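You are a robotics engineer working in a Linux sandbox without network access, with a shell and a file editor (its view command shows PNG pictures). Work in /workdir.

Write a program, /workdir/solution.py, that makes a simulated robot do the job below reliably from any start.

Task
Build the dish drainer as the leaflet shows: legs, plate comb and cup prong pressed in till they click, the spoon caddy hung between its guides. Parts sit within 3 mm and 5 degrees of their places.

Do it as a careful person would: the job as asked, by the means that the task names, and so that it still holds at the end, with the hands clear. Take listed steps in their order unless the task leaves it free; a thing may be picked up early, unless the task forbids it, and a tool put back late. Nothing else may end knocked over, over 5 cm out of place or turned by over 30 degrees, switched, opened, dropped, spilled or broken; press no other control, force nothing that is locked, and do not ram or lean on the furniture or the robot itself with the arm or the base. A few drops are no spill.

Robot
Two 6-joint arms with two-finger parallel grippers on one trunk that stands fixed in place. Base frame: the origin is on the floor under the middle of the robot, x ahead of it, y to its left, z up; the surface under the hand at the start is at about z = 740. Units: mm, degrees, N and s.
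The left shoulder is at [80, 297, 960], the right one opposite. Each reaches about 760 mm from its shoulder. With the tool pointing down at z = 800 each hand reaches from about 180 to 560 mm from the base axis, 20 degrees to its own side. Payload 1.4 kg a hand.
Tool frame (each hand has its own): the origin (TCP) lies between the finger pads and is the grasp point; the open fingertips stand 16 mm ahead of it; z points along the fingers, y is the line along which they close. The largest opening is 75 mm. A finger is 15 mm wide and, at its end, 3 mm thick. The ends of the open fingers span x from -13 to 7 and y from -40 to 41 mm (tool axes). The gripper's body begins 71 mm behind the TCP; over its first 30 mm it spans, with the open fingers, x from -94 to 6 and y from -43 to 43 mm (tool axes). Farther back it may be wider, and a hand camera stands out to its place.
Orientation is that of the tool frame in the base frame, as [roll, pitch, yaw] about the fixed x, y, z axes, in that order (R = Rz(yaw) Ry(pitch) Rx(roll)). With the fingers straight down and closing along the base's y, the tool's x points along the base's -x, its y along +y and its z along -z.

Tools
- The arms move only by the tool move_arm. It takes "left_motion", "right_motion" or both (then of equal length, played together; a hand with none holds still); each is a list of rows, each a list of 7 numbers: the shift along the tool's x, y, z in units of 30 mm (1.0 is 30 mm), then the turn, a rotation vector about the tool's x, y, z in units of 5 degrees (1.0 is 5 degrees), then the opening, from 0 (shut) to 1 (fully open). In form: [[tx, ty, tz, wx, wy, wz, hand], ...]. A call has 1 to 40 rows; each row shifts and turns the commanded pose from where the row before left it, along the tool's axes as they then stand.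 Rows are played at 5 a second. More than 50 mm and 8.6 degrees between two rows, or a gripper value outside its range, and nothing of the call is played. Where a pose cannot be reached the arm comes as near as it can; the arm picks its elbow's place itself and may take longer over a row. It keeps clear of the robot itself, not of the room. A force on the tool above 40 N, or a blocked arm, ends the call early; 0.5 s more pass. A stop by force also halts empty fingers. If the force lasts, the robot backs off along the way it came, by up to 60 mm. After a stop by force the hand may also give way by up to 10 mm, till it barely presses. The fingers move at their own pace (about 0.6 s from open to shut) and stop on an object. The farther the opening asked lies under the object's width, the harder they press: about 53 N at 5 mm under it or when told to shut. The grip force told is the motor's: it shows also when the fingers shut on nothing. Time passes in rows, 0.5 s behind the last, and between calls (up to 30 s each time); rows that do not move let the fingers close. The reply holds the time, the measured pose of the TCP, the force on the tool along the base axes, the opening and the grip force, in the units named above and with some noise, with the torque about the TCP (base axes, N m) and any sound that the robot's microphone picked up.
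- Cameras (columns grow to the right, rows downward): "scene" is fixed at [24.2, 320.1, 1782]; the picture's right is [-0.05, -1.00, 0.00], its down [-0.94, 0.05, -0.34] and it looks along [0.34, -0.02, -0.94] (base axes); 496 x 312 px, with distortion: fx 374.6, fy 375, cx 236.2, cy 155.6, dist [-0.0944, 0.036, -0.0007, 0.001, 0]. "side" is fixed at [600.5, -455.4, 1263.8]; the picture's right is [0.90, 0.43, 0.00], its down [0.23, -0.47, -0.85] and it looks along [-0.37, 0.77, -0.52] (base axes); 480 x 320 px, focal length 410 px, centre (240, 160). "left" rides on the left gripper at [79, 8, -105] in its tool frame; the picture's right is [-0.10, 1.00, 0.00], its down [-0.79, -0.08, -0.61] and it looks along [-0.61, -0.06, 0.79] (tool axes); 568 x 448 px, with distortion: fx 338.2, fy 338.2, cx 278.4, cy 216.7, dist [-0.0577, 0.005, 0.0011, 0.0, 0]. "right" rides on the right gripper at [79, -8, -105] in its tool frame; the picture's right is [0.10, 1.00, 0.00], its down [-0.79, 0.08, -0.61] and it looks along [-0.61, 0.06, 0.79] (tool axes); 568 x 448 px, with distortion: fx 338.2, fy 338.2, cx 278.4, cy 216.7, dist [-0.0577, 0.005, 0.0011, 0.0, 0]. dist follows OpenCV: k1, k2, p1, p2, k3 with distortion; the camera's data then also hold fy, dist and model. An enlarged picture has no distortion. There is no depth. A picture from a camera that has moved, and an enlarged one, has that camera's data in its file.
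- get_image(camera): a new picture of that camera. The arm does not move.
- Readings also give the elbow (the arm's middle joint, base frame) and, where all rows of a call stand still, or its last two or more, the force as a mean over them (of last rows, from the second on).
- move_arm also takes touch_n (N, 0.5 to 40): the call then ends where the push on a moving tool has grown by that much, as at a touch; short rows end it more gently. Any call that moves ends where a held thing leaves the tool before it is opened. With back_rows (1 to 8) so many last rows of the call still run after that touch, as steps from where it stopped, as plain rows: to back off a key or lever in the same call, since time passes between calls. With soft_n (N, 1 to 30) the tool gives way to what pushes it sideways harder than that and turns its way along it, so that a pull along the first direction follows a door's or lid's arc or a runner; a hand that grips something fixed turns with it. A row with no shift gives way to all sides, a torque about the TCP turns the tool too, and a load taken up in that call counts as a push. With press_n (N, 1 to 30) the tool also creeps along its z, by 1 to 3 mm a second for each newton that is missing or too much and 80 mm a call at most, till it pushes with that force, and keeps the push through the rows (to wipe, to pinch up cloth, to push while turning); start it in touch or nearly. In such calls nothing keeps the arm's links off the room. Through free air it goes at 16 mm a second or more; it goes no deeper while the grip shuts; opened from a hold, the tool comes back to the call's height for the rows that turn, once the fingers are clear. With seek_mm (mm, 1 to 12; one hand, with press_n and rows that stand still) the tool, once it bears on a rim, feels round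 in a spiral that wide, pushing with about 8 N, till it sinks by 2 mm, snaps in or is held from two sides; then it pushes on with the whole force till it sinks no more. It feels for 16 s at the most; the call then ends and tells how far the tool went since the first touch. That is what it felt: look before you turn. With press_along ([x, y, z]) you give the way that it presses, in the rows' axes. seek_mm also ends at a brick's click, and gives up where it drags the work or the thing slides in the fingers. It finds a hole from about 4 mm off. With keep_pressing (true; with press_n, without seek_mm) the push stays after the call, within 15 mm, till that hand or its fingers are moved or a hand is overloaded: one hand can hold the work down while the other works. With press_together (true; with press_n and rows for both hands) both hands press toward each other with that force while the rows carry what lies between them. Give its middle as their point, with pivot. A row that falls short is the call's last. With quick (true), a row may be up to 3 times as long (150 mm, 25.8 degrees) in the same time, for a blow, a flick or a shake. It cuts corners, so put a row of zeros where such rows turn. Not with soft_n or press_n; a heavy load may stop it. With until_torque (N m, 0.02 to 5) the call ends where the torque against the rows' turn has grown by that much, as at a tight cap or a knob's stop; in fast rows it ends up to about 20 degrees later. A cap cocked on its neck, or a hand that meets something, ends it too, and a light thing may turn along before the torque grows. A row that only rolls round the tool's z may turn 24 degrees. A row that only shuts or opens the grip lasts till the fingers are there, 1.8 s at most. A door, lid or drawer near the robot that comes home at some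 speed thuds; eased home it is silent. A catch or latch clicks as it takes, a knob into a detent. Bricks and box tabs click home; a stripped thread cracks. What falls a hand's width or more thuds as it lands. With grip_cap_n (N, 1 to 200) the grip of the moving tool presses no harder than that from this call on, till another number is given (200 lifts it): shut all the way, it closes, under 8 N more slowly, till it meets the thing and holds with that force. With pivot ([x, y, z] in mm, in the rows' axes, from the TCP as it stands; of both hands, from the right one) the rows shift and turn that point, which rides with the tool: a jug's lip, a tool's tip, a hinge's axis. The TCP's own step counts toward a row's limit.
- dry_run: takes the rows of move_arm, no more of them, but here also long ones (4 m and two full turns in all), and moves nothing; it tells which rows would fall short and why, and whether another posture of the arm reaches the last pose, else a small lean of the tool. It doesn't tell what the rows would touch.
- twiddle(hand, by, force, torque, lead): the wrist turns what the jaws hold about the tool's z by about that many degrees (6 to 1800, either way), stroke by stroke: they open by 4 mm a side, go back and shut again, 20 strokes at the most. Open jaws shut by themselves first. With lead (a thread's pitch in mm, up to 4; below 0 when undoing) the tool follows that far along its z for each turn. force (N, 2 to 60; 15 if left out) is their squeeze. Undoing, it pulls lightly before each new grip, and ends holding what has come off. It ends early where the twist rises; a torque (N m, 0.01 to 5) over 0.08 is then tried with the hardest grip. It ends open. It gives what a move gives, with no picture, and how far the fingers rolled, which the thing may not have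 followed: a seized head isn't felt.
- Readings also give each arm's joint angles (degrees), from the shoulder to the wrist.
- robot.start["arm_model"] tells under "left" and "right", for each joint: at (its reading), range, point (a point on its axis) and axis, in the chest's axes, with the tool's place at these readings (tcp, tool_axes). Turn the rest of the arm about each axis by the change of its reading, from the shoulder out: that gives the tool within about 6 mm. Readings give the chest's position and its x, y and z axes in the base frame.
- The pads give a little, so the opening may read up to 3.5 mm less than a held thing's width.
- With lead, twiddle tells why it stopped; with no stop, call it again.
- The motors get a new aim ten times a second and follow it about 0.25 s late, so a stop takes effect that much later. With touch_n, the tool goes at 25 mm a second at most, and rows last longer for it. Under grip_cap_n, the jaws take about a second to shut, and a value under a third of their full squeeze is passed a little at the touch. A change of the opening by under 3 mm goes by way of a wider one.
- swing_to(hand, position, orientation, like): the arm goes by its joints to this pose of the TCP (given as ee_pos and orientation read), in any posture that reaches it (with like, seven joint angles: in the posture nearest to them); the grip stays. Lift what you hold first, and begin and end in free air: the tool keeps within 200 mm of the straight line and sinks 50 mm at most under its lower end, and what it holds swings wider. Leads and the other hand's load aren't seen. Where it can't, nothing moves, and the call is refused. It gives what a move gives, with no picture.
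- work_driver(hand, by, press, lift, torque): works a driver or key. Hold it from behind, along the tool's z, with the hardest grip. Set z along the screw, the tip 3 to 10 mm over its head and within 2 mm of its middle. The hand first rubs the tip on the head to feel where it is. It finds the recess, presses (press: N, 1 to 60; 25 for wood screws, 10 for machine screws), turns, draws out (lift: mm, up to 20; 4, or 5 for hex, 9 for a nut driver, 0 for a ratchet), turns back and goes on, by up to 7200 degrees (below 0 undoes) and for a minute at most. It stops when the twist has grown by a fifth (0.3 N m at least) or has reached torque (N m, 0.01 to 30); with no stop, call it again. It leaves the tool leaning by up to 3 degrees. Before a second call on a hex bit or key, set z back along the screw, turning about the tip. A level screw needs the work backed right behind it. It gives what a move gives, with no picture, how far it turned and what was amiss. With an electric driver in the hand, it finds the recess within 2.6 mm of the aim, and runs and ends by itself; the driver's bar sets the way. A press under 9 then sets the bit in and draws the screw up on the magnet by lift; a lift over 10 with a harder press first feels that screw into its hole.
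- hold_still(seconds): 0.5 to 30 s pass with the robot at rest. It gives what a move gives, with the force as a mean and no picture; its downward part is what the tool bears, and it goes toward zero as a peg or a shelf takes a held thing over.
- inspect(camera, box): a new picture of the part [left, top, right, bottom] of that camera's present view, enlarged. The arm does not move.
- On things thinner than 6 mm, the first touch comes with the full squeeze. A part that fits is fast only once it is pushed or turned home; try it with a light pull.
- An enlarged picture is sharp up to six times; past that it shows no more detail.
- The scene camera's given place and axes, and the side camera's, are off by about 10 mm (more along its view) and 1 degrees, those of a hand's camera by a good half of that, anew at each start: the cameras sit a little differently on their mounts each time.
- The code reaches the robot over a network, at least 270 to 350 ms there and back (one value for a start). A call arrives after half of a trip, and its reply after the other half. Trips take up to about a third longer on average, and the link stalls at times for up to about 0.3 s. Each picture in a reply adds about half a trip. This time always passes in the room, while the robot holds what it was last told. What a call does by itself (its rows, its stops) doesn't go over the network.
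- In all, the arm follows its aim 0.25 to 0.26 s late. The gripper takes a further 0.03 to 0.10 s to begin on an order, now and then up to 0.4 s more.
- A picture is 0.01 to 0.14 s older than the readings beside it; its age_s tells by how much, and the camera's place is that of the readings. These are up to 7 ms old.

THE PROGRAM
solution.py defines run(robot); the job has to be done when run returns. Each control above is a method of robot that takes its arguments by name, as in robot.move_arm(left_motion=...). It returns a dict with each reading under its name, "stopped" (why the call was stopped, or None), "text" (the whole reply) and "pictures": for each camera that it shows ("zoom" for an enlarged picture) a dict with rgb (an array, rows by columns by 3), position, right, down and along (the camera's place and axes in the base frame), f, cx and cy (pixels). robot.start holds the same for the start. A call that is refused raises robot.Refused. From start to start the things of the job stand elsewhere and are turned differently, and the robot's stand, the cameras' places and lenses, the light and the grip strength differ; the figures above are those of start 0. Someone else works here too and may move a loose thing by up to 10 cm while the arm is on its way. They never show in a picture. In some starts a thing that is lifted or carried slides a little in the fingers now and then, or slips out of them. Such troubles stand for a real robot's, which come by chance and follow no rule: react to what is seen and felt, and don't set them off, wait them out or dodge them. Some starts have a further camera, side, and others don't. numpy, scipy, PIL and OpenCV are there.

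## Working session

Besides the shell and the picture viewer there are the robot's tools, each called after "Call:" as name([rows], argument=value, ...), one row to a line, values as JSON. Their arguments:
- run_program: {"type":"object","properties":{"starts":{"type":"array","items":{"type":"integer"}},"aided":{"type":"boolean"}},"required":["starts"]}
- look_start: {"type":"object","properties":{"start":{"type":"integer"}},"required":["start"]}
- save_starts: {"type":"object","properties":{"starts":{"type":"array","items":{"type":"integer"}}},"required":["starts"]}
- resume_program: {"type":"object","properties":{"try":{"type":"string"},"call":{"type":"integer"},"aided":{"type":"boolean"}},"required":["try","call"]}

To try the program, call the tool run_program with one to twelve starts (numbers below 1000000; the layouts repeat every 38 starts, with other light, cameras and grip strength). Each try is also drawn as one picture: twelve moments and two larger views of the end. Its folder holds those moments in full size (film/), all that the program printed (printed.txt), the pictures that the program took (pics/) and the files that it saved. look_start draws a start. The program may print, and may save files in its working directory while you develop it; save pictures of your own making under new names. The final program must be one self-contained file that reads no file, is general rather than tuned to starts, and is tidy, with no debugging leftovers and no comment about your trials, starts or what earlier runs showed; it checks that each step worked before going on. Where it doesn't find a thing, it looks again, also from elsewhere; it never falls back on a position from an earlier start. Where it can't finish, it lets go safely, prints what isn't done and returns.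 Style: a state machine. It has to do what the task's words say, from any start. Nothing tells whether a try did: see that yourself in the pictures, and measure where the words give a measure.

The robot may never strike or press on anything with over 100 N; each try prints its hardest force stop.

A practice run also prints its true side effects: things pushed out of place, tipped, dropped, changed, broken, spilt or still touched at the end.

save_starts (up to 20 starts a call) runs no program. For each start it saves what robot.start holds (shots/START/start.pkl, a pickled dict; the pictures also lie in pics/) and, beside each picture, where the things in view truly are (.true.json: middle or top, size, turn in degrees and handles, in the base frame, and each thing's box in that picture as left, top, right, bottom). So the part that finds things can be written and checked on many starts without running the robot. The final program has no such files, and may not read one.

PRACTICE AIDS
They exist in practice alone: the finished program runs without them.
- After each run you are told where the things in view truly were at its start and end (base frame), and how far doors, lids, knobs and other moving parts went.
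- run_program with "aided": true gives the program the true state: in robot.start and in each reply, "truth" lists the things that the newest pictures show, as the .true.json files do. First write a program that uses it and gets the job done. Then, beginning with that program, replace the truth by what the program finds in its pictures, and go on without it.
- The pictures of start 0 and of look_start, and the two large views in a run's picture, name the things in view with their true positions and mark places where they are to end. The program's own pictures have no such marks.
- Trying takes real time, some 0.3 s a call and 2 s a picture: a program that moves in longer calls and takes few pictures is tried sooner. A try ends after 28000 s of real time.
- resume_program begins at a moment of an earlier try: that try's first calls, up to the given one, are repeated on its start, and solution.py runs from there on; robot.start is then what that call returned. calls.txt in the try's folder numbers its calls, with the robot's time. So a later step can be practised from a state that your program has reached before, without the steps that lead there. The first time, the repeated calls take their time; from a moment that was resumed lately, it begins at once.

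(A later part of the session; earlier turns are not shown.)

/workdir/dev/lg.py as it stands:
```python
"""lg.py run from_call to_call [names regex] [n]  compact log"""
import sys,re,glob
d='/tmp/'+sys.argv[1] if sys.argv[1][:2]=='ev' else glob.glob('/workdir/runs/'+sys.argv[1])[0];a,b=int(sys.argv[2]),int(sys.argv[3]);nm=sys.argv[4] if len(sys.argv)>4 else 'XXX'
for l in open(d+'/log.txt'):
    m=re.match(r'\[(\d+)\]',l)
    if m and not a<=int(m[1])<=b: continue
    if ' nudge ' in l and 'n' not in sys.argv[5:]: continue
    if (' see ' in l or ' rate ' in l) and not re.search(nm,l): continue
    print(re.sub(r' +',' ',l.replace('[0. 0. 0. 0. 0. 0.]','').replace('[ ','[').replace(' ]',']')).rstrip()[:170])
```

```bash
cd /workdir/dev; python lg.py 033_start143 572 646 caddy; ls ../runs/033_start143/ov_6[0-4]*
```

```text
[572] see right caddy NO 0.16/117 0.18/116 T [-4.5 91.1 51.3]
[572] SETBACK the caddy did not stay where it was put
[572] STATE recover caddy t=950
[572] STATE survey caddy t=950
[574] GONE? tray False 0.57/389
[575] GONE? leaflet False 0.58/210
[576] GONE? basket False 0.63/1182
[577] GONE? caddy True 0.13/136 0.17/149
[579] rate scene caddy 0.93
[579] rate scene caddy 0.76
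[579] rate scene caddy 0.85
[579] FIND scene caddy True [495.5 -84. 783.] 175.35
[579] STATE search caddy t=959
[579] STATE examine caddy t=959
[581] see right caddy ok 0.58/67 0.63/67 [1.2 3.5 6.4 -0.1 -0.2 0.4] T [-1.3 -10. -5.5]
[582] LOOKALIKES caddy [61.5 34.2 41.9 43.3 33.5 25.7 23.6 20.8]
[584] see right caddy ok 0.49/90 0.62/91 [-0.6 -1. -1.6 -2.3 -2.2 2.8] T [-3.9 -10.5 -3.7]
[585] LOOKALIKES caddy [57.7 35.9 63.1 30.8 30.3 21. 35.5 29.8]
[587] see right caddy ok 0.59/87 0.60/88 [0.2 -0.2 -0.1 -0. -0.2 -0.4] T [-3.8 -10.3 -3.6]
[588] LOOKALIKES caddy [57.1 28.6 51.7 42.3 23.2 26.6 32.2 15.8]
[588] see right caddy ok 0.57/136 0.57/136 [0.2 -0.1 -0.4 -0.8 -0.2 -0.1] T [-3.7 -10.8 -3.1]
[588] STATE choose caddy t=987
[588] SITS basket False [ 0.2 0.3 0.2 -0. 0.6 179.9]
[588] SITS basket True [-0.2 -0.3 0.2 0.4 0. -0.1]
[588] PLAN caddy right 30.38 lean 120.0 [0. 0. 25.] w 50 False [445.9 -172.5 771.8]
[588] STATE approach caddy t=987
[590] see right caddy ok 0.59/61 0.70/62 [-0.7 -1.2 -1.5 0.2 1.2 -1.] T [-3.6 -9.4 -1.7]
[591] GONE? tray False 0.53/288
[592] GONE? leaflet False 0.58/209
[593] GONE? basket False 0.64/1189
[594] GONE? caddy False 0.66/28
[596] see right caddy ok 0.31/77 0.71/81 [-0.1 1.4 -1.2 -0.8 -2.1 1.1] T [-5.1 -11.4 -0.6]
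[598] see right caddy ok 0.63/100 0.63/99 [0.2 0.2 0.2 0. 0.2 0.] T [-5.2 -11. -0.7]
[604] lower True 1.2 miss [0.9 -0.3 -0.9] max 0.92 rot [-0.4 0.2 -0.2] F [-1.5 -0.7 0.2] h
[604] STATE grip caddy t=1014
[605] width 49.3 [-0.4 -0.2 1.]
[607] see right caddy* ok 0.59/89 0.59/92 [3.8 -1.1 0.4 -0.3 -3.3 -0.] T [-3.7 -11.1 -1.]
[607] STATE carry caddy t=1019
[607] PLAN caddy right 25.43 lean 116.5 [-3.3 0.3 23.8] w 49 False [445.9 -172.5 771.8]
[609] see right caddy* ok 0.68/87 0.69/87 [0. 0. 0.1 0.1 -0.3 -0.1] T [-4.3 -12.3 -0.4]
[610] GONE? tray False 0.54/306
[611] GONE? leaflet False 0.58/209
[612] GONE? basket False 0.64/1180
[612] STATE set_down caddy t=1029
[614] see right caddy* ok 0.68/87 0.69/87 [0. -0. 0.1 0. -0.1 -0.1] T [-5. -12.3 0.]
[617] lower True 2.5 miss [0.7 0.1 -0.9] max 0.98 rot [-0. -0.6 -0.] F [-0.1 -0.4 0.3] h 4.91
[622] lower False None miss [-1.6 3.6 -6.7] max 4.41 rot [1.4 -0.1 -0.4] F [-0.9 -0.6 2.5] h 0.75
[622] STATE release caddy t=1046
[622] height 0.75
[623] push 1 miss [0.8 -0.2 -0.4] F [-2.5 -1.2 0.3]
[624] width 61.1 [1. 0.3 -0.]
[626] see right caddy ok 0.72/107 0.78/118 [-0.2 -1.4 2.9 -0.5 -0.1 -2.4] T [-5.6 -10.9 -0.9]
[626] STATE choose caddy t=1053
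[626] SITS basket False [ 0.6 0.1 0.3 0.1 0.5 180.]
[626] SITS basket True [-0.6 -0.1 0.3 0.3 -0.1 -0.]
[627] GONE? tray False 0.55/313
[628] GONE? leaflet False 0.58/209
[629] GONE? basket False 0.64/1180
[630] GONE? caddy False
[630] PLAN caddy right 18.0 lean 45.0 [-5. -23.5 67.] w 2.5 True [496.2 21.9 797.8]
[630] STATE approach caddy t=1053
[632] see right caddy ok 0.72/103 0.73/100 [1.1 0.7 0.3 0.1 -0.1 0.3] T [-5.2 -11.6 -1.6]
[633] GONE? tray False 0.58/413 0.58/413
[634] GONE? caddy False 0.73/77
[636] see right caddy ok 0.77/121 0.80/120 [-0. 0.2 0.1 -0. 0.1 -0.2] T [-5.1 -11.7 -1.7]
[638] see right caddy ok 0.46/93 0.77/96 [0.7 1.9 -1.4 -0. -0. 0.4] T [-4. -12.3 -2.4]
[640] lower False 1.2 miss [-5.7 -4.5 -39.9] max 7.29 rot [-5.4 2.6 0.6] F [1.8 -0.1 7.9] h
[640] SETBACK the fingers do not get down to the caddy
[640] STATE recover caddy t=1076
[641] STATE survey caddy t=1079
[643] GONE? tray False 0.58/416
[644] GONE? leaflet False 0.58/209
[645] GONE? basket False 0.64/1179
[646] GONE? caddy False 0.72/78
[646] see scene caddy ok 0.69/100 0.70/86 [-0.6 -0. 0.8 0.1 0.1 0.1] T [-3.2 -12.7 -1.9]
[646] STATE search caddy t=1085
[646] STATE examine caddy t=1085
[646] STATE choose caddy t=1085
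[646] SITS basket False [ 0.6 0.1 0.3 0.1 0.5 180.]
[646] SITS basket True [-0.6 -0.1 0.3 0.3 -0. -0.]
[646] PLAN caddy right 26.05 lean 45.0 [-5. -23.5 67.] w 2.5 True [496. 21.9 797.8]
[646] STATE approach caddy t=1085
../runs/033_start143/ov_607.jpg
../runs/033_start143/ov_609.jpg
../runs/033_start143/ov_614.jpg
../runs/033_start143/ov_626.jpg
../runs/033_start143/ov_632.jpg
../runs/033_start143/ov_636.jpg
../runs/033_start143/ov_638.jpg
../runs/033_start143/ov_643.jpg
../runs/033_start143/ov_644.jpg
../runs/033_start143/ov_645.jpg
../runs/033_start143/ov_646.jpg
../runs/033_start143/ov_648.jpg
```

```bash
cd /workdir/runs/033_start143; python -c "
import cv2,numpy as np,os
ims=[cv2.resize(cv2.imread('ov_%d.jpg'%n),(640,505)) for n in (587,598,626,636,638,646)]
cv2.imwrite('/tmp/m.png',np.vstack([np.hstack(ims[:3]),np.hstack(ims[3:])]))"
```

```text
(no output)
```

View /tmp/m.png

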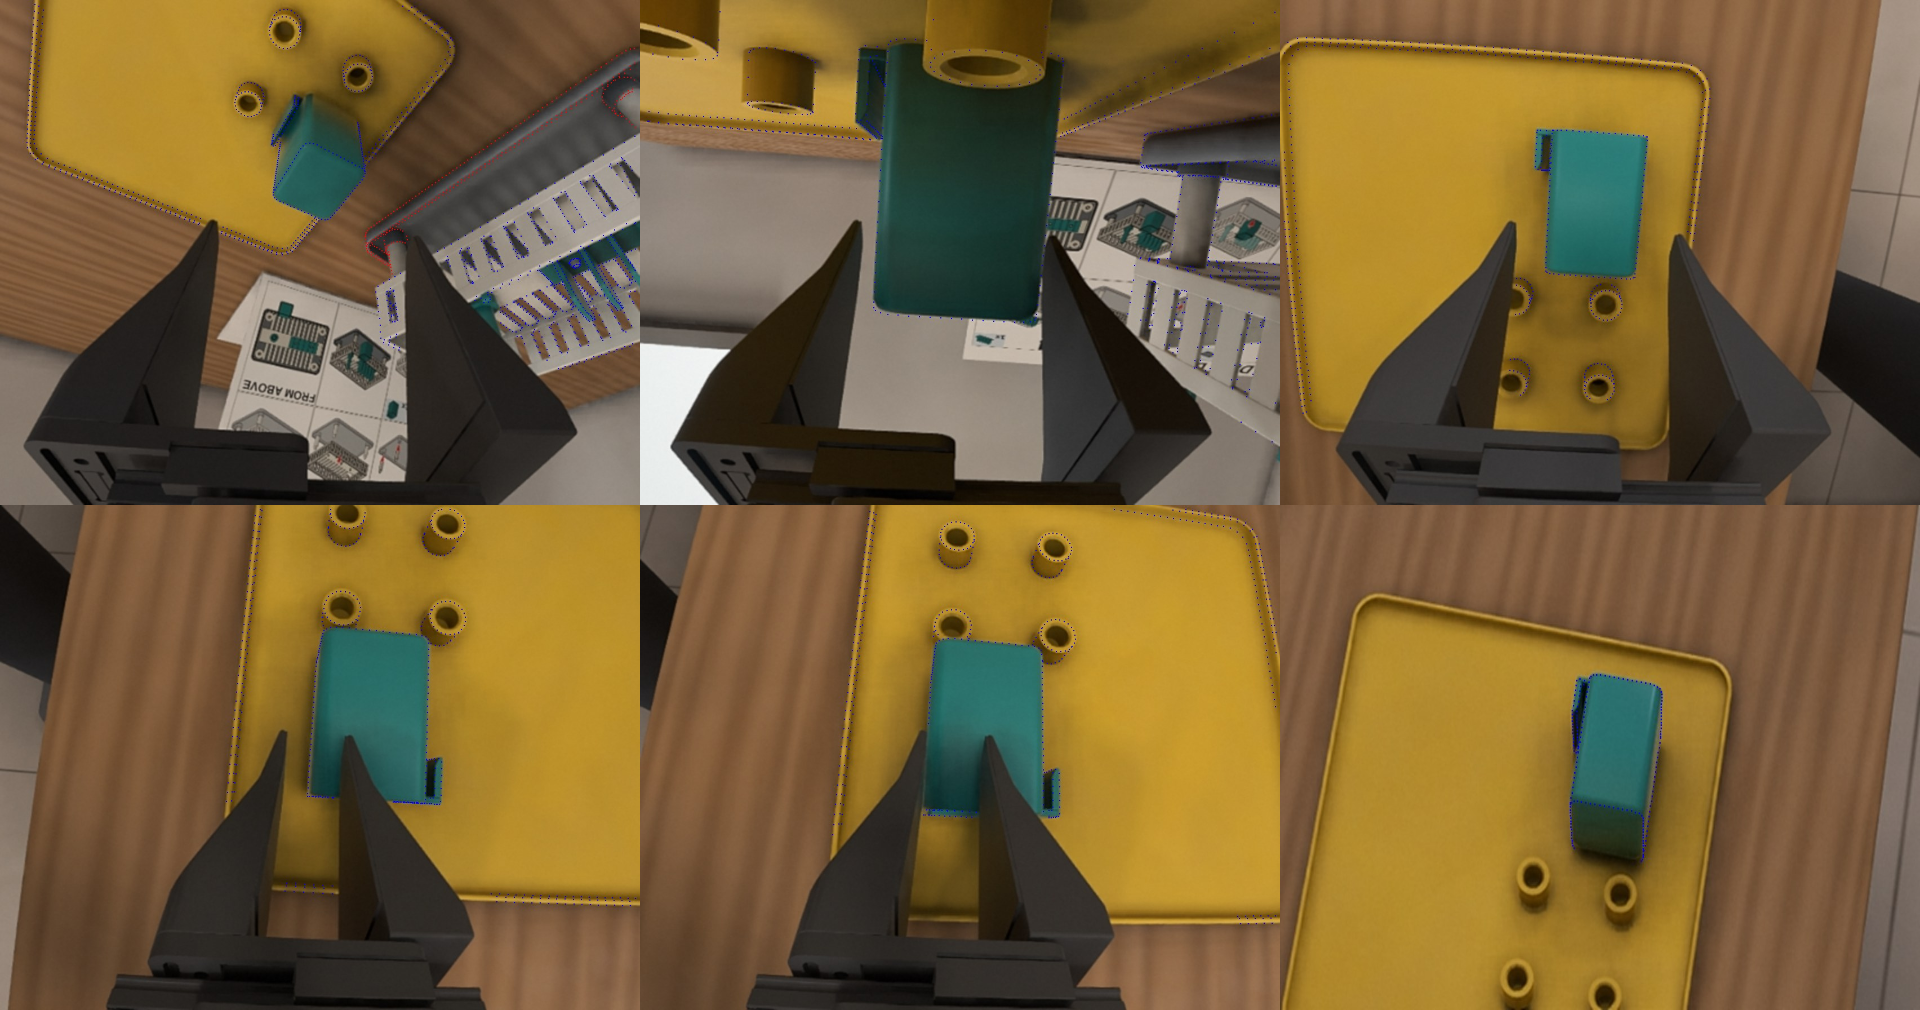

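```bash
cd /workdir/dev; grep -n "STATE\|SETBACK\|PLAN\|FIND\|LOOKAL" ../runs/033_start144/log.txt | grep -i "caddy" | cut -c1-150 | sed -n '1,60p'
```

```text
32:[9] FIND scene caddy True [ 393.  -222.6  781.5] 0.0
96:[32] LOOKALIKES caddy [60.8 32.9 47.6 27.9 41.8 35.5 33.2 44.1]
105:[35] LOOKALIKES caddy [50.1 29.3 33.9 22.7 29.  25.1 39.6 29. ]
115:[38] LOOKALIKES caddy [51.2 20.1 37.6 24.5 26.9 31.4 47.9 38.2]
343:[161] SETBACK the caddy is not where it was
362:[170] FIND scene caddy True [ 393.4 -223.8  781.5] 0.0
377:[175] LOOKALIKES caddy [59.3 34.1 44.8 26.4 42.5 35.7 36.6 43.8]
385:[178] LOOKALIKES caddy [50.4 28.2 33.5 23.4 28.4 26.2 38.3 31.6]
393:[181] LOOKALIKES caddy [57.5 22.7 40.4 30.1 34.6 35.1 49.9 37.6]
966:[524] PLAN caddy left 5.96 lean 35.0 [ 0. -4. 65.] w 55 True [455.  136.5 797.6]
967:[524] STATE approach caddy t=824
975:[531] SETBACK the caddy is not where it was
976:[531] STATE recover caddy t=837
977:[532] STATE survey caddy t=841
991:[541] FIND scene caddy True [ 490.6 -211.3  781.5] 0.02
992:[541] STATE search caddy t=852
993:[541] STATE examine caddy t=852
996:[544] LOOKALIKES caddy [56.5 29.6 44.  26.3 43.4 33.6 41.4 42.8]
1000:[547] LOOKALIKES caddy [48.4 29.8 35.4 24.2 32.  28.6 39.  31. ]
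1004:[550] LOOKALIKES caddy [52.  21.3 36.7 25.5 24.8 31.  49.8 36.9]
1006:[550] STATE choose caddy t=877
1009:[550] PLAN caddy right 7.48 lean 40.0 [ 0. -4. 65.] w 55 True [455.7 135.3 797.4]
1010:[550] STATE approach caddy t=877
1026:[564] STATE grip caddy t=898
1030:[567] STATE carry caddy t=904
1031:[567] PLAN caddy right 0.7 lean 40.02 [-0.6 -6.8 64.6] w 55 True [455.7 135.3 797.4]
1039:[572] STATE seat caddy t=913
1198:[677] STATE release caddy t=1051
1206:[681] SETBACK the caddy did not stay where it was put
1207:[681] STATE recover caddy t=1060
1208:[681] STATE survey caddy t=1060
1222:[688] FIND scene caddy True [460.9  61.5 767.9] 90.09
1223:[688] STATE search caddy t=1072
1224:[688] STATE examine caddy t=1072
1228:[691] LOOKALIKES caddy [59.  37.1 61.6 38.8 33.5 31.8 35.3 30.3]
1235:[694] LOOKALIKES caddy [63.8 46.  65.8 54.4 42.2 55.2 64.4 44.4]
1241:[697] LOOKALIKES caddy [63.2 39.5 63.  47.7 45.5 44.8 47.9 42. ]
1243:[697] STATE choose caddy t=1098
1246:[697] PLAN caddy right 18.78 lean 40.0 [ 0.  0. 50.] w 55 False [318.6  23.  740. ]
1247:[697] STATE approach caddy t=1098
1274:[713] STATE grip caddy t=1135
1279:[716] STATE carry caddy t=1140
1280:[716] PLAN caddy right 11.75 lean 40.79 [-0.6 -0.4 51.3] w 55 False [318.6  23.  740. ]
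1288:[721] STATE set_down caddy t=1150
1300:[729] STATE release caddy t=1163
1308:[733] STATE choose caddy t=1170
1315:[737] PLAN caddy left 1.42 lean 10.0 [ 0. -4. 65.] w 55 True [471.7 162.1 797.6]
1316:[737] STATE approach caddy t=1170
1331:[749] STATE grip caddy t=1200
1336:[752] STATE carry caddy t=1205
1337:[752] PLAN caddy left 1.32 lean 9.49 [ 0.  -3.2 63.2] w 55 True [471.8 162.2 797.8]
1341:[754] STATE seat caddy t=1211
1381:[780] STATE release caddy t=1245
1388:[784] SETBACK the caddy did not stay where it was put
1389:[784] STATE recover caddy t=1253
1390:[784] STATE survey caddy t=1253
1404:[791] FIND scene caddy True [393.7 124.7 767.2] 89.94
1405:[791] STATE search caddy t=1262
1406:[791] STATE examine caddy t=1262
1410:[794] LOOKALIKES caddy [60.5 30.9 41.3 43.7 43.1 31.1 37.6 28.5]
```

```bash
cd /workdir/dev; python lg.py 033_start144 564 681 "caddy|basket" | grep -v GONE | cut -c1-140
```

```text
[564] lower True 1.2 miss [-0.7 -0.1 0.8] max 0.72 rot [0.1 -0.1 0.1] F [-0.2 1.3 -0.3] h
[564] STATE grip caddy t=898
[565] width 55.0 [-0.3 -0.2 0.5]
[567] see right caddy* ok 0.51/139 0.51/141 0.47/104 [0.1 2.8 -0.5 0. -0. 0.1] T [ 1.8 -13.2 -0.5]
[567] STATE carry caddy t=904
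[567] PLAN caddy right 0.7 lean 40.02 [-0.6 -6.8 64.6] w 55 True [455.7 135.3 797.4]
[569] see right caddy* ok 0.47/139 0.43/139 0.43/139 [-0.1 0. -0.1 -0.1 0. 0.] T [2.6 -9.6 0.6]
[569] see right basket ok 0.60/571 0.60/571 [-0.1 0.2 0.3 0.1 0. 0.] T [ 0.5 -11.2 0.4]
[572] STATE seat caddy t=913
[574] see right caddy* ok 0.48/139 0.43/131 0.43/131 [-0. -0.1 -0. -0. 0. 0.] T [2.2 -9.3 0.2]
[574] see right basket ok 0.55/418 0.55/417 [0. -0. -0.1 0. 0. 0.] T [ 0.5 -11.2 0.4]
[576] see right caddy* ok 0.49/141 0.45/139 0.47/136 T [2.6 -9.8 -0.3]
[576] see right basket ok 0.56/393 0.56/392 [-0. 0. 0. 0. 0. 0.] T [ 0.5 -11.2 0.4]
[579] lower True 1.5 miss [0.5 -0.1 3.4] max 0.54 rot [0.3 -0.3 0.] F [-3.3 -2.8 -0.4] h 22.72
[580] see right caddy* ok 0.55/118 0.56/116 T [2.4 -8.6 -0.4]
[580] see right basket ok 0.62/122 0.55/124 [-0.6 0.2 -0. 0. 0. 0.] T [ 0.5 -11.2 0.4]
[585] lower True 1.6 miss [0.6 -0.8 -0.2] max 1.01 rot [0. 0.1 0.1] F [-0.9 -1. 0.7] h 19.74
[588] lower True None miss [-0.2 -1.8 -0.1] max 1.87 rot [2.4 -0.6 0.2] F [-1.6 -1.3 -0.6] h 14.16
[589] see right caddy* ok 0.56/114 0.58/104 T [3. -9.9 -0.1]
[589] see right basket ok 0.63/111 0.56/110 [0.8 -0.2 -0.4 -0. -0. -0.1] T [ 0.5 -11.2 0.4]
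[593] lower True 0.6 miss [0.2 -0.6 0.7] max 0.68 rot [0.9 -0.4 -0.2] F [0.9 2.2 2.] h 6.88
[596] lower False None miss [-0.7 -4.5 -10.5] max 4.62 rot [0. -0.1 -0.3] F [0.6 -0.4 5.2] h 6.49
[597] see right caddy* ok 0.46/139 0.41/129 0.45/130 T [2.9 -9.4 0.2]
[597] see right basket ok 0.52/309 0.55/306 [0.2 0.7 -0.5 -0. 0.1 0.3] T [ 0.6 -12. 0.4]
[600] see right caddy* ok 0.21/142 0.47/132 0.47/122 [-0.9 -7.5 0.8 -8.3 0.9 0.2] T [ 2.4 -12. 3.7]
[600] see right basket ok 0.53/365 0.55/366 [-0.1 0.1 0. 0. -0. 0.1] T [ 0.5 -10.9 0.4]
[603] lower True 1.5 miss [0.5 0.8 3.1] max 1.01 rot [4.7 -1.9 -0.3] F [1.9 1.9 -0.6] h 23.02
[604] see right caddy* ok 0.50/114 0.56/109 0.61/108 [0.8 -5.1 -8.4 -3.7 -1.1 -0.2] T [ 1.4 -16.7 -5.5]
[604] see right basket ok 0.45/136 0.40/136 [1.7 -0.6 -0.1 -0. 0.1 -0.2] T [ 0.6 -11. 0.4]
[611] lower True 1.6 miss [-0.8 1.7 1.2] max 1.84 rot [2. -1. -0.] F [3.2 3. 0.1] h 18.41
[617] lower True None miss [-2.6 -1.8 -0.9] max 3.17 rot [3.6 -1. -0.1] F [2. 1.8 -0.5] h 14.94
[618] see right caddy* ok 0.64/110 0.56/110 [-0.1 -0.4 0. 0. 0. 0.] T [ 0.5 -14.5 -5.7]
[618] see right basket ok 0.34/123 0.53/108 [-0. 8.3 -0.1 0. 0. 1.2] T [ 1.3 -11.5 0.3]
[622] lower True 0.6 miss [-0.5 0.1 -0.3] max 0.56 rot [1.2 -0.5 0.3] F [1.6 0.4 -0.2] h 7.87
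[627] lower False None miss [-0.2 6.1 -8.7] max 6.17 rot [0.4 0.2 0.2] F [-0.5 -0.8 0.7] h 4.78
[628] see right caddy* ok 0.38/120 0.31/133 0.40/143 [-0.1 -0. -0.1 -0. -0. -0.] T [ 0.8 -14.6 -6.6]
[628] see right basket ok 0.48/291 0.57/289 [0.8 3.9 -0.4 -0.1 -0. 0.7] T [ 1.3 -11.6 0.3]
[631] see right caddy* ok 0.37/120 0.30/138 0.39/132 T [ 0.1 -13.4 -5.]
[631] see right basket ok 0.55/364 0.57/362 [-0.8 1.4 1. 0.1 -0.1 0.1] T [ 1. -11.1 0.4]
[637] lower True 1.5 miss [-0.4 1.8 1.1] max 1.92 rot [1.3 -0.4 0.2] F [-0.9 -2.6 0.8] h 24.94
[638] see right caddy* ok 0.65/114 0.56/114 T [-0.2 -14.9 -7.3]
[638] see right basket ok 0.53/130 0.58/129 [-1.6 0.5 -0.3 0. 0.1 0.3] T [-0.3 -13.8 0.4]
[648] lower True 1.6 miss [0.5 -2. 3.6] max 2.13 rot [-0.4 -0.1 -0.3] F [1.8 1.7 -0.4] h 15.93
[657] lower True None miss [1.2 -3.7 -0.4] max 3.96 rot [1.8 -0.6 -0.3] F [1.4 1.2 0.5] h 14.46
[658] see right caddy* ok 0.54/99 0.45/99 0.56/122 T [ 1. -15.3 -5.7]
[658] see right basket ?? 0.38/137 0.32/129 T [-2. -22.6 0.4]
[665] lower True 0.6 miss [0.6 0.8 1.8] max 1.08 rot [0.8 -0.8 0.1] F [1.2 0.5 0.4] h 5.92
[676] lower True None miss [0.4 -3.5 -0.9] max 3.57 rot [-0. 0.1 0.1] F [-0.2 -0.3 0.] h -3.04
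[677] see right caddy* ok 0.37/102 0.31/132 0.40/142 T [ 0.9 -14.7 -7.1]
[677] see right basket NO 0.26/286 0.39/282 T [-2. -22.6 0.4]
[677] STATE release caddy t=1051
[677] height -2.64
[678] push 1 miss [1.5 2.1 3.4] F [-0.6 0.1 0.2]
[679] width 66.9 [0.4 -0.1 0.5]
[681] see right basket ok 0.64/701 0.64/702 [-1. 1.9 0.7 0.2 -0. 0.4] T [ 1.2 -12.3 0.3]
[681] see right caddy NO 0.18/69 0.21/71 T [6.5 81.4 64.7]
[681] SETBACK the caddy did not stay where it was put
[681] STATE recover caddy t=1060
[681] STATE survey caddy t=1060
```

```bash
cd /workdir/dev; python lg.py 033_start144 749 784 "caddy|basket" n | grep -v GONE | cut -c1-140
```

```text
[749] nudge [-0.2 0.3 -0.8 -0. 0. 0.1] went [-1.1 1.3 -1.8] F [-0.3 -0.2 -0.3]
[749] lower True 1.2 miss [0.8 -0.8 0.5] max 1.13 rot [-0.1 0. 0.2] F [-0.3 -0.2 -0.3] h
[749] STATE grip caddy t=1200
[750] width 55.2 [-0.8 0.4 1.2]
[752] see left caddy* ok 0.47/194 0.39/194 0.39/194 [-0.8 -0.2 1. -0.5 1.3 -0.1] T [-5.1 -8.7 1.6]
[752] STATE carry caddy t=1205
[752] PLAN caddy left 1.32 lean 9.49 [0. -3.2 63.2] w 55 True [471.8 162.2 797.8]
[754] see left caddy* ok 0.48/194 0.41/193 0.41/193 [0. -0. 0.1 0. -0. 0.1] T [3.5 -3.2 0.2]
[754] see left basket ok 0.54/236 0.54/236 [-0.5 -0.2 -0.4 -0.1 0. 0.1] T [ 0.1 -11.2 0.7]
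[754] STATE seat caddy t=1211
[756] see left caddy* ok 0.49/194 0.42/193 0.42/193 [0.1 0. 0.1 0. -0.1 0.] T [3. -2.7 -0.5]
[756] see left basket ok 0.53/275 0.54/275 [-0.5 0.2 -0.6 -0.1 0.1 0.1] T [ 0.2 -11.2 0.6]
[758] see left caddy* ok 0.46/167 0.38/166 0.37/171 T [3.1 -4. 0.2]
[758] see left basket ok 0.54/314 0.54/313 [-0.1 -0. -0.3 -0. 0. 0.] T [ 0.2 -11.1 0.6]
[759] nudge [-0.6 4.1 0. 0. 0.1 0.1] went [-0.6 3.4 -0.9] F [-0.1 -0.4 0.3]
[760] nudge [-0.2 2.2 -3.5 -0. -0. 0.] went [-0.6 3. -2.8] F [1.4 -0.1 -0.3]
[761] nudge [0.1 0.6 -3.2 -0. -0.1 -0.] went [-0.3 -0.1 -3.5] F [-2.1 -0.4 -0.5]
[762] nudge [0.3 0.6 -1.1 -0. -0.1 -0.] went [-0.6 1.8 -4.6] F [1.7 -1.6 0.]
[762] lower True 1.5 miss [1.1 -0.7 2.7] max 1.3 rot [-0.2 -0.3 -0.] F [1.7 -1.6 0.] h 23.47
[763] see left caddy* ok 0.46/165 0.39/165 0.37/166 T [2.7 -2.8 0.5]
[763] see left basket ok 0.54/287 0.46/287 [-0.2 0.2 0.1 -0. 0. 0.] T [ 0.2 -11.1 0.6]
[764] nudge [1.1 1.6 0. -0. -0.1 -0.] went [0.5 1.6 -0.9] F [-0.1 -0.2 -0.3]
[765] nudge [0.8 0.8 -1.6 -0. -0.1 -0.1] went [0.4 0.4 -0.1] F [-1.2 -0.5 -0.1]
[766] nudge [0.6 0.5 -1.5 -0. -0.1 -0.] went [1.7 -0.2 -0.7] F [2.6 -1.5 0.1]
[767] nudge [-0.3 0.6 -1.1 0. 0. 0.2] went [0.3 0. -0.7] F [-0.7 -1.1 0.2]
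[768] nudge [-0.4 0.6 -0.7 0. 0. 0.2] went [0.1 0.1 -0.2] F [-0.7 -0.7 0.2]
[768] lower True 1.6 miss [-0.8 1. -0.9] max 1.39 rot [0.1 0.1 0.2] F [-0.7 -0.7 0.2] h 20.46
[769] nudge [0. 0. -3.5 0. 0. 0.] went [0.3 0.1 -2.2] F [1.8 -2.3 1.1]
[770] nudge [0. 0. -2.6 0. 0. 0.] went [-0.6 -0. -2.8] F [0.3 -0.2 0.1]
[771] nudge [0. 0. -0.9 0. 0. 0.] went [-0.3 0.1 -1.3] F [-1.4 -1.3 0.4]
[771] lower True None miss [-0.1 -0.7 -0.2] max 0.75 rot [2.8 -0.5 0.1] F [-1.4 -1.3 0.4] h 14.2
[772] see left caddy* ok 0.43/149 0.36/148 0.35/152 T [2.9 -3.1 -0.4]
[772] see left basket ok 0.54/278 0.46/278 [-0.1 0. -0.4 -0.1 0. 0.] T [ 0.2 -11.1 0.6]
[773] nudge [-0.2 0. -3.5 0.7 -0.1 0.] went [1.1 -0.5 -2.] F [-0.4 -0.2 0.2]
[774] nudge [-0.8 0.3 -2.9 0.7 -0. -0.] went [-0.8 -1. -5.2] F [1.8 -1.8 0.]
[775] nudge [-0.4 0.8 0.2 0.6 -0.1 0.] went [-1.3 1.6 -3.1] F [-1.7 -1.1 0.3]
[775] lower True 0.6 miss [0.5 -0.1 3.5] max 0.54 rot [1.9 -0.3 0.1] F [-1.7 -1.1 0.3] h 4.06
[776] nudge [0. 0. -3.5 0. 0. 0.] went [0.1 0. -0.9] F [0.3 -0.7 0.6]
[777] nudge [0. 0. -3.5 0. 0. 0.] went [0.2 -0.1 -2.2] F [0. -1.3 0.6]
[778] nudge [0. 0. -2.9 0. 0. 0.] went [-1.3 -0.2 -3.3] F [-0.3 -0.3 -0.2]
[779] nudge [0. 0. -1. 0. 0. 0.] went [0.3 0.1 -1.] F [-1.4 0.6 1.1]
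[779] lower True None miss [1.7 -0.1 -0.6] max 1.74 rot [2. -0. 0.1] F [-1.4 0.6 1.1] h -3.22
[780] see left caddy* ok 0.37/128 0.28/150 0.28/145 T [2.4 -4.4 -0.4]
[780] see left basket ok 0.56/368 0.48/368 [-0.2 -0.4 -0.3 -0. 0. 0.] T [ 0.1 -11.4 0.5]
[780] STATE release caddy t=1245
[780] height -3.09
[781] push 1 miss [-0.1 1. 0.4] F [-0.8 0.4 -1.1]
[782] width 67.4 [0.1 -0.1 0.2]
[784] see left caddy NO 0.17/149 0.17/149 T [78.7 28.7 66.6]
[784] see left basket ok 0.55/315 0.56/315 [-0. -0.5 -0.3 -0. 0. 0.] T [ 0. -11.7 0.5]
[784] SETBACK the caddy did not stay where it was put
[784] STATE recover caddy t=1253
[784] STATE survey caddy t=1253
```

```bash
cd /workdir/runs/033_start144; cat > /workdir/dev/mo.py <<'E'
import cv2,numpy as np,sys,glob
d=glob.glob('/workdir/runs/'+sys.argv[1])[0];ns=[int(x) for x in sys.argv[2:]]
c=2 if len(ns)<=4 else 3;w=1800//c;h=int(w*.79)
ims=[cv2.resize(cv2.imread(d+'/ov_%03d.jpg'%n),(w,h),interpolation=cv2.INTER_AREA) for n in ns]
ims+=[0*ims[0]]*(-len(ims)%c)
cv2.imwrite('/tmp/m.png',np.vstack([np.hstack(ims[k:k+c]) for k in range(0,len(ims),c)]))
E
python /workdir/dev/mo.py 033_start144 754 758 772 780
```

```text
(no output)
```

View /tmp/m.png

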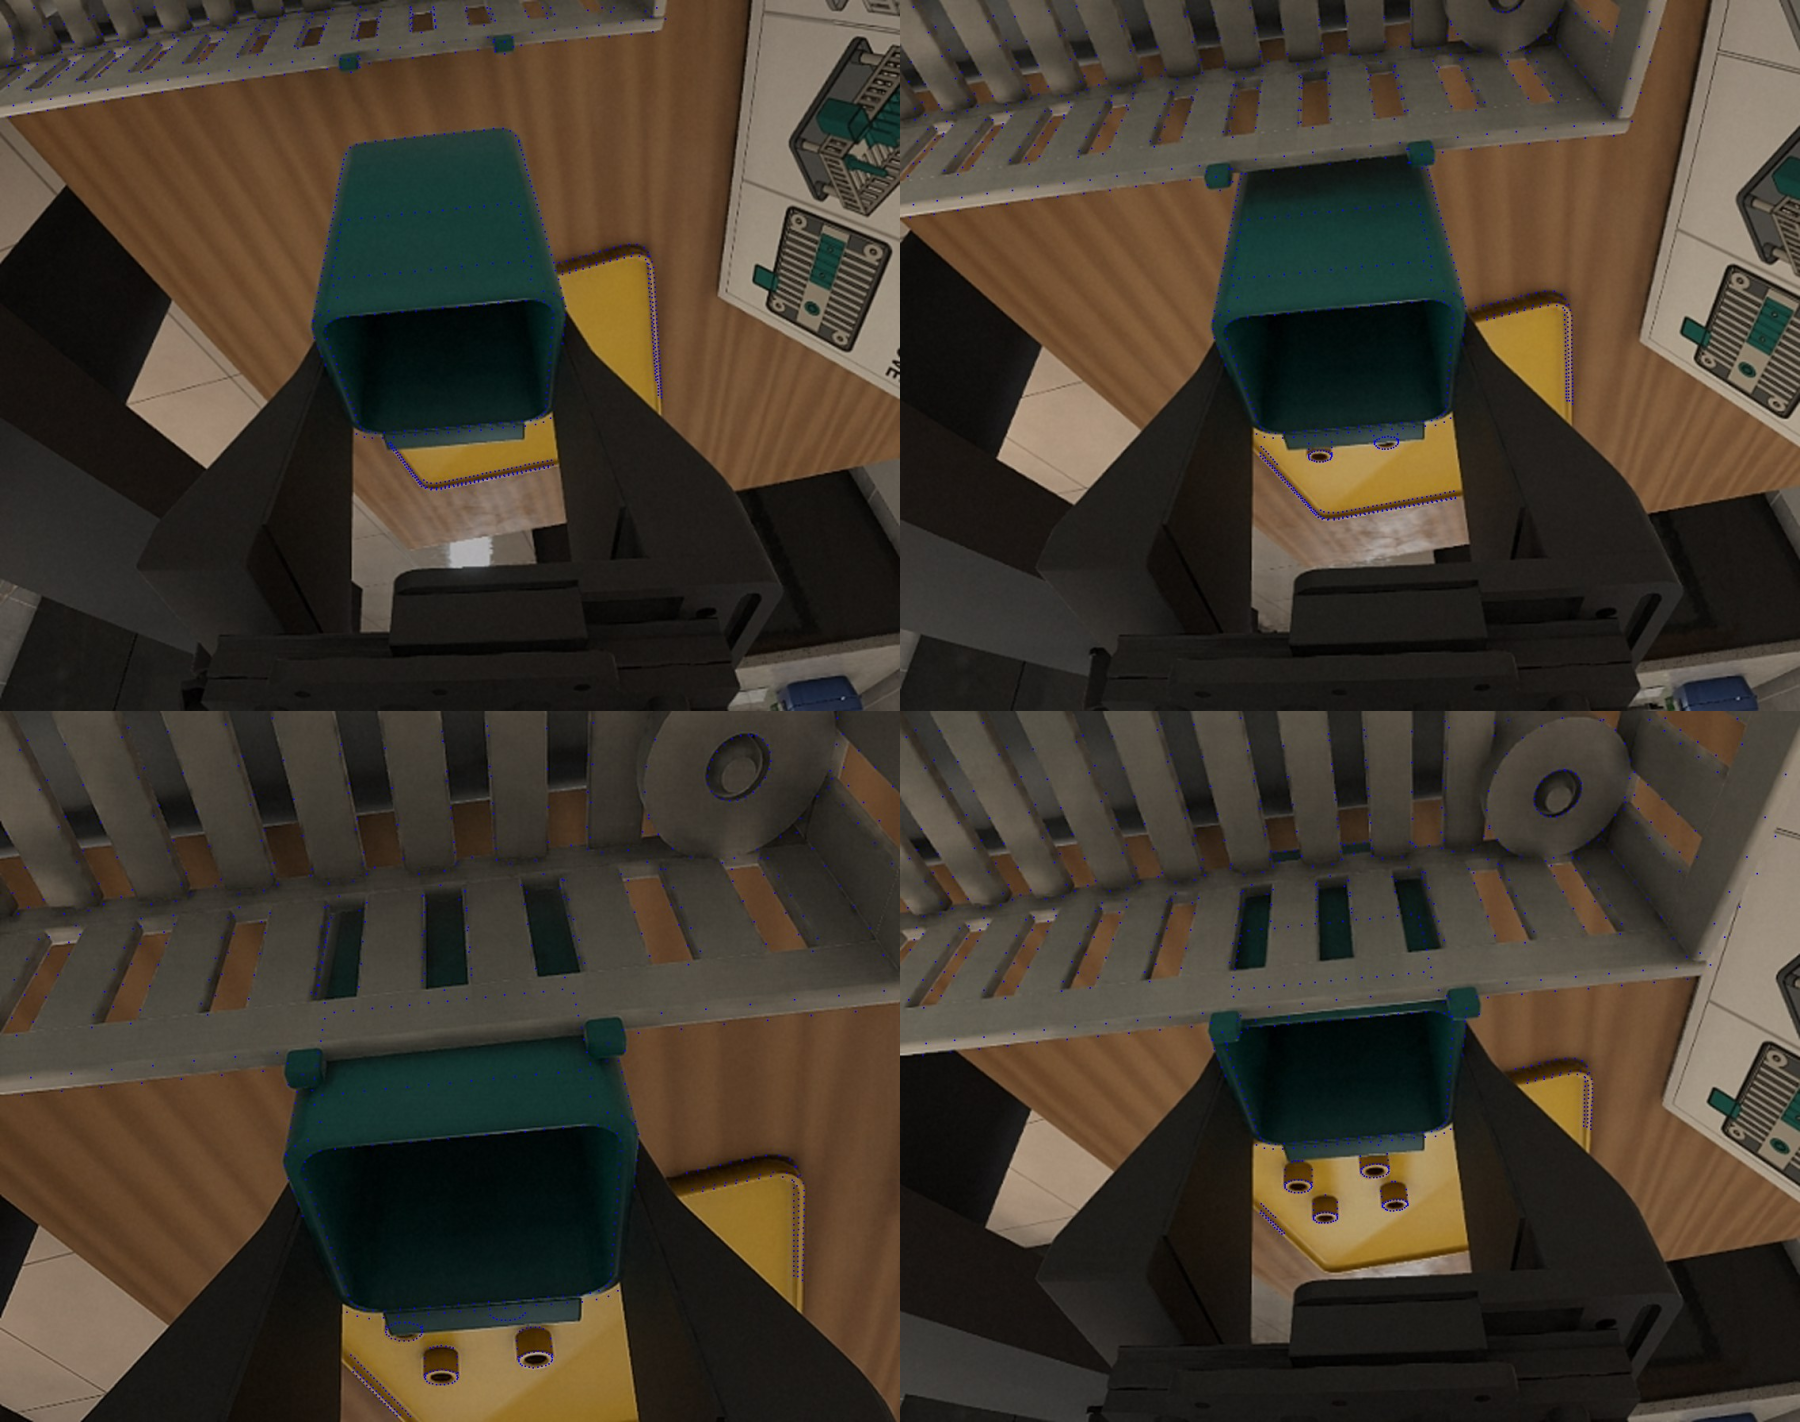

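```bash
python /workdir/dev/mo.py 033_start144 589 597 600 604
```

```text
(no output)
```

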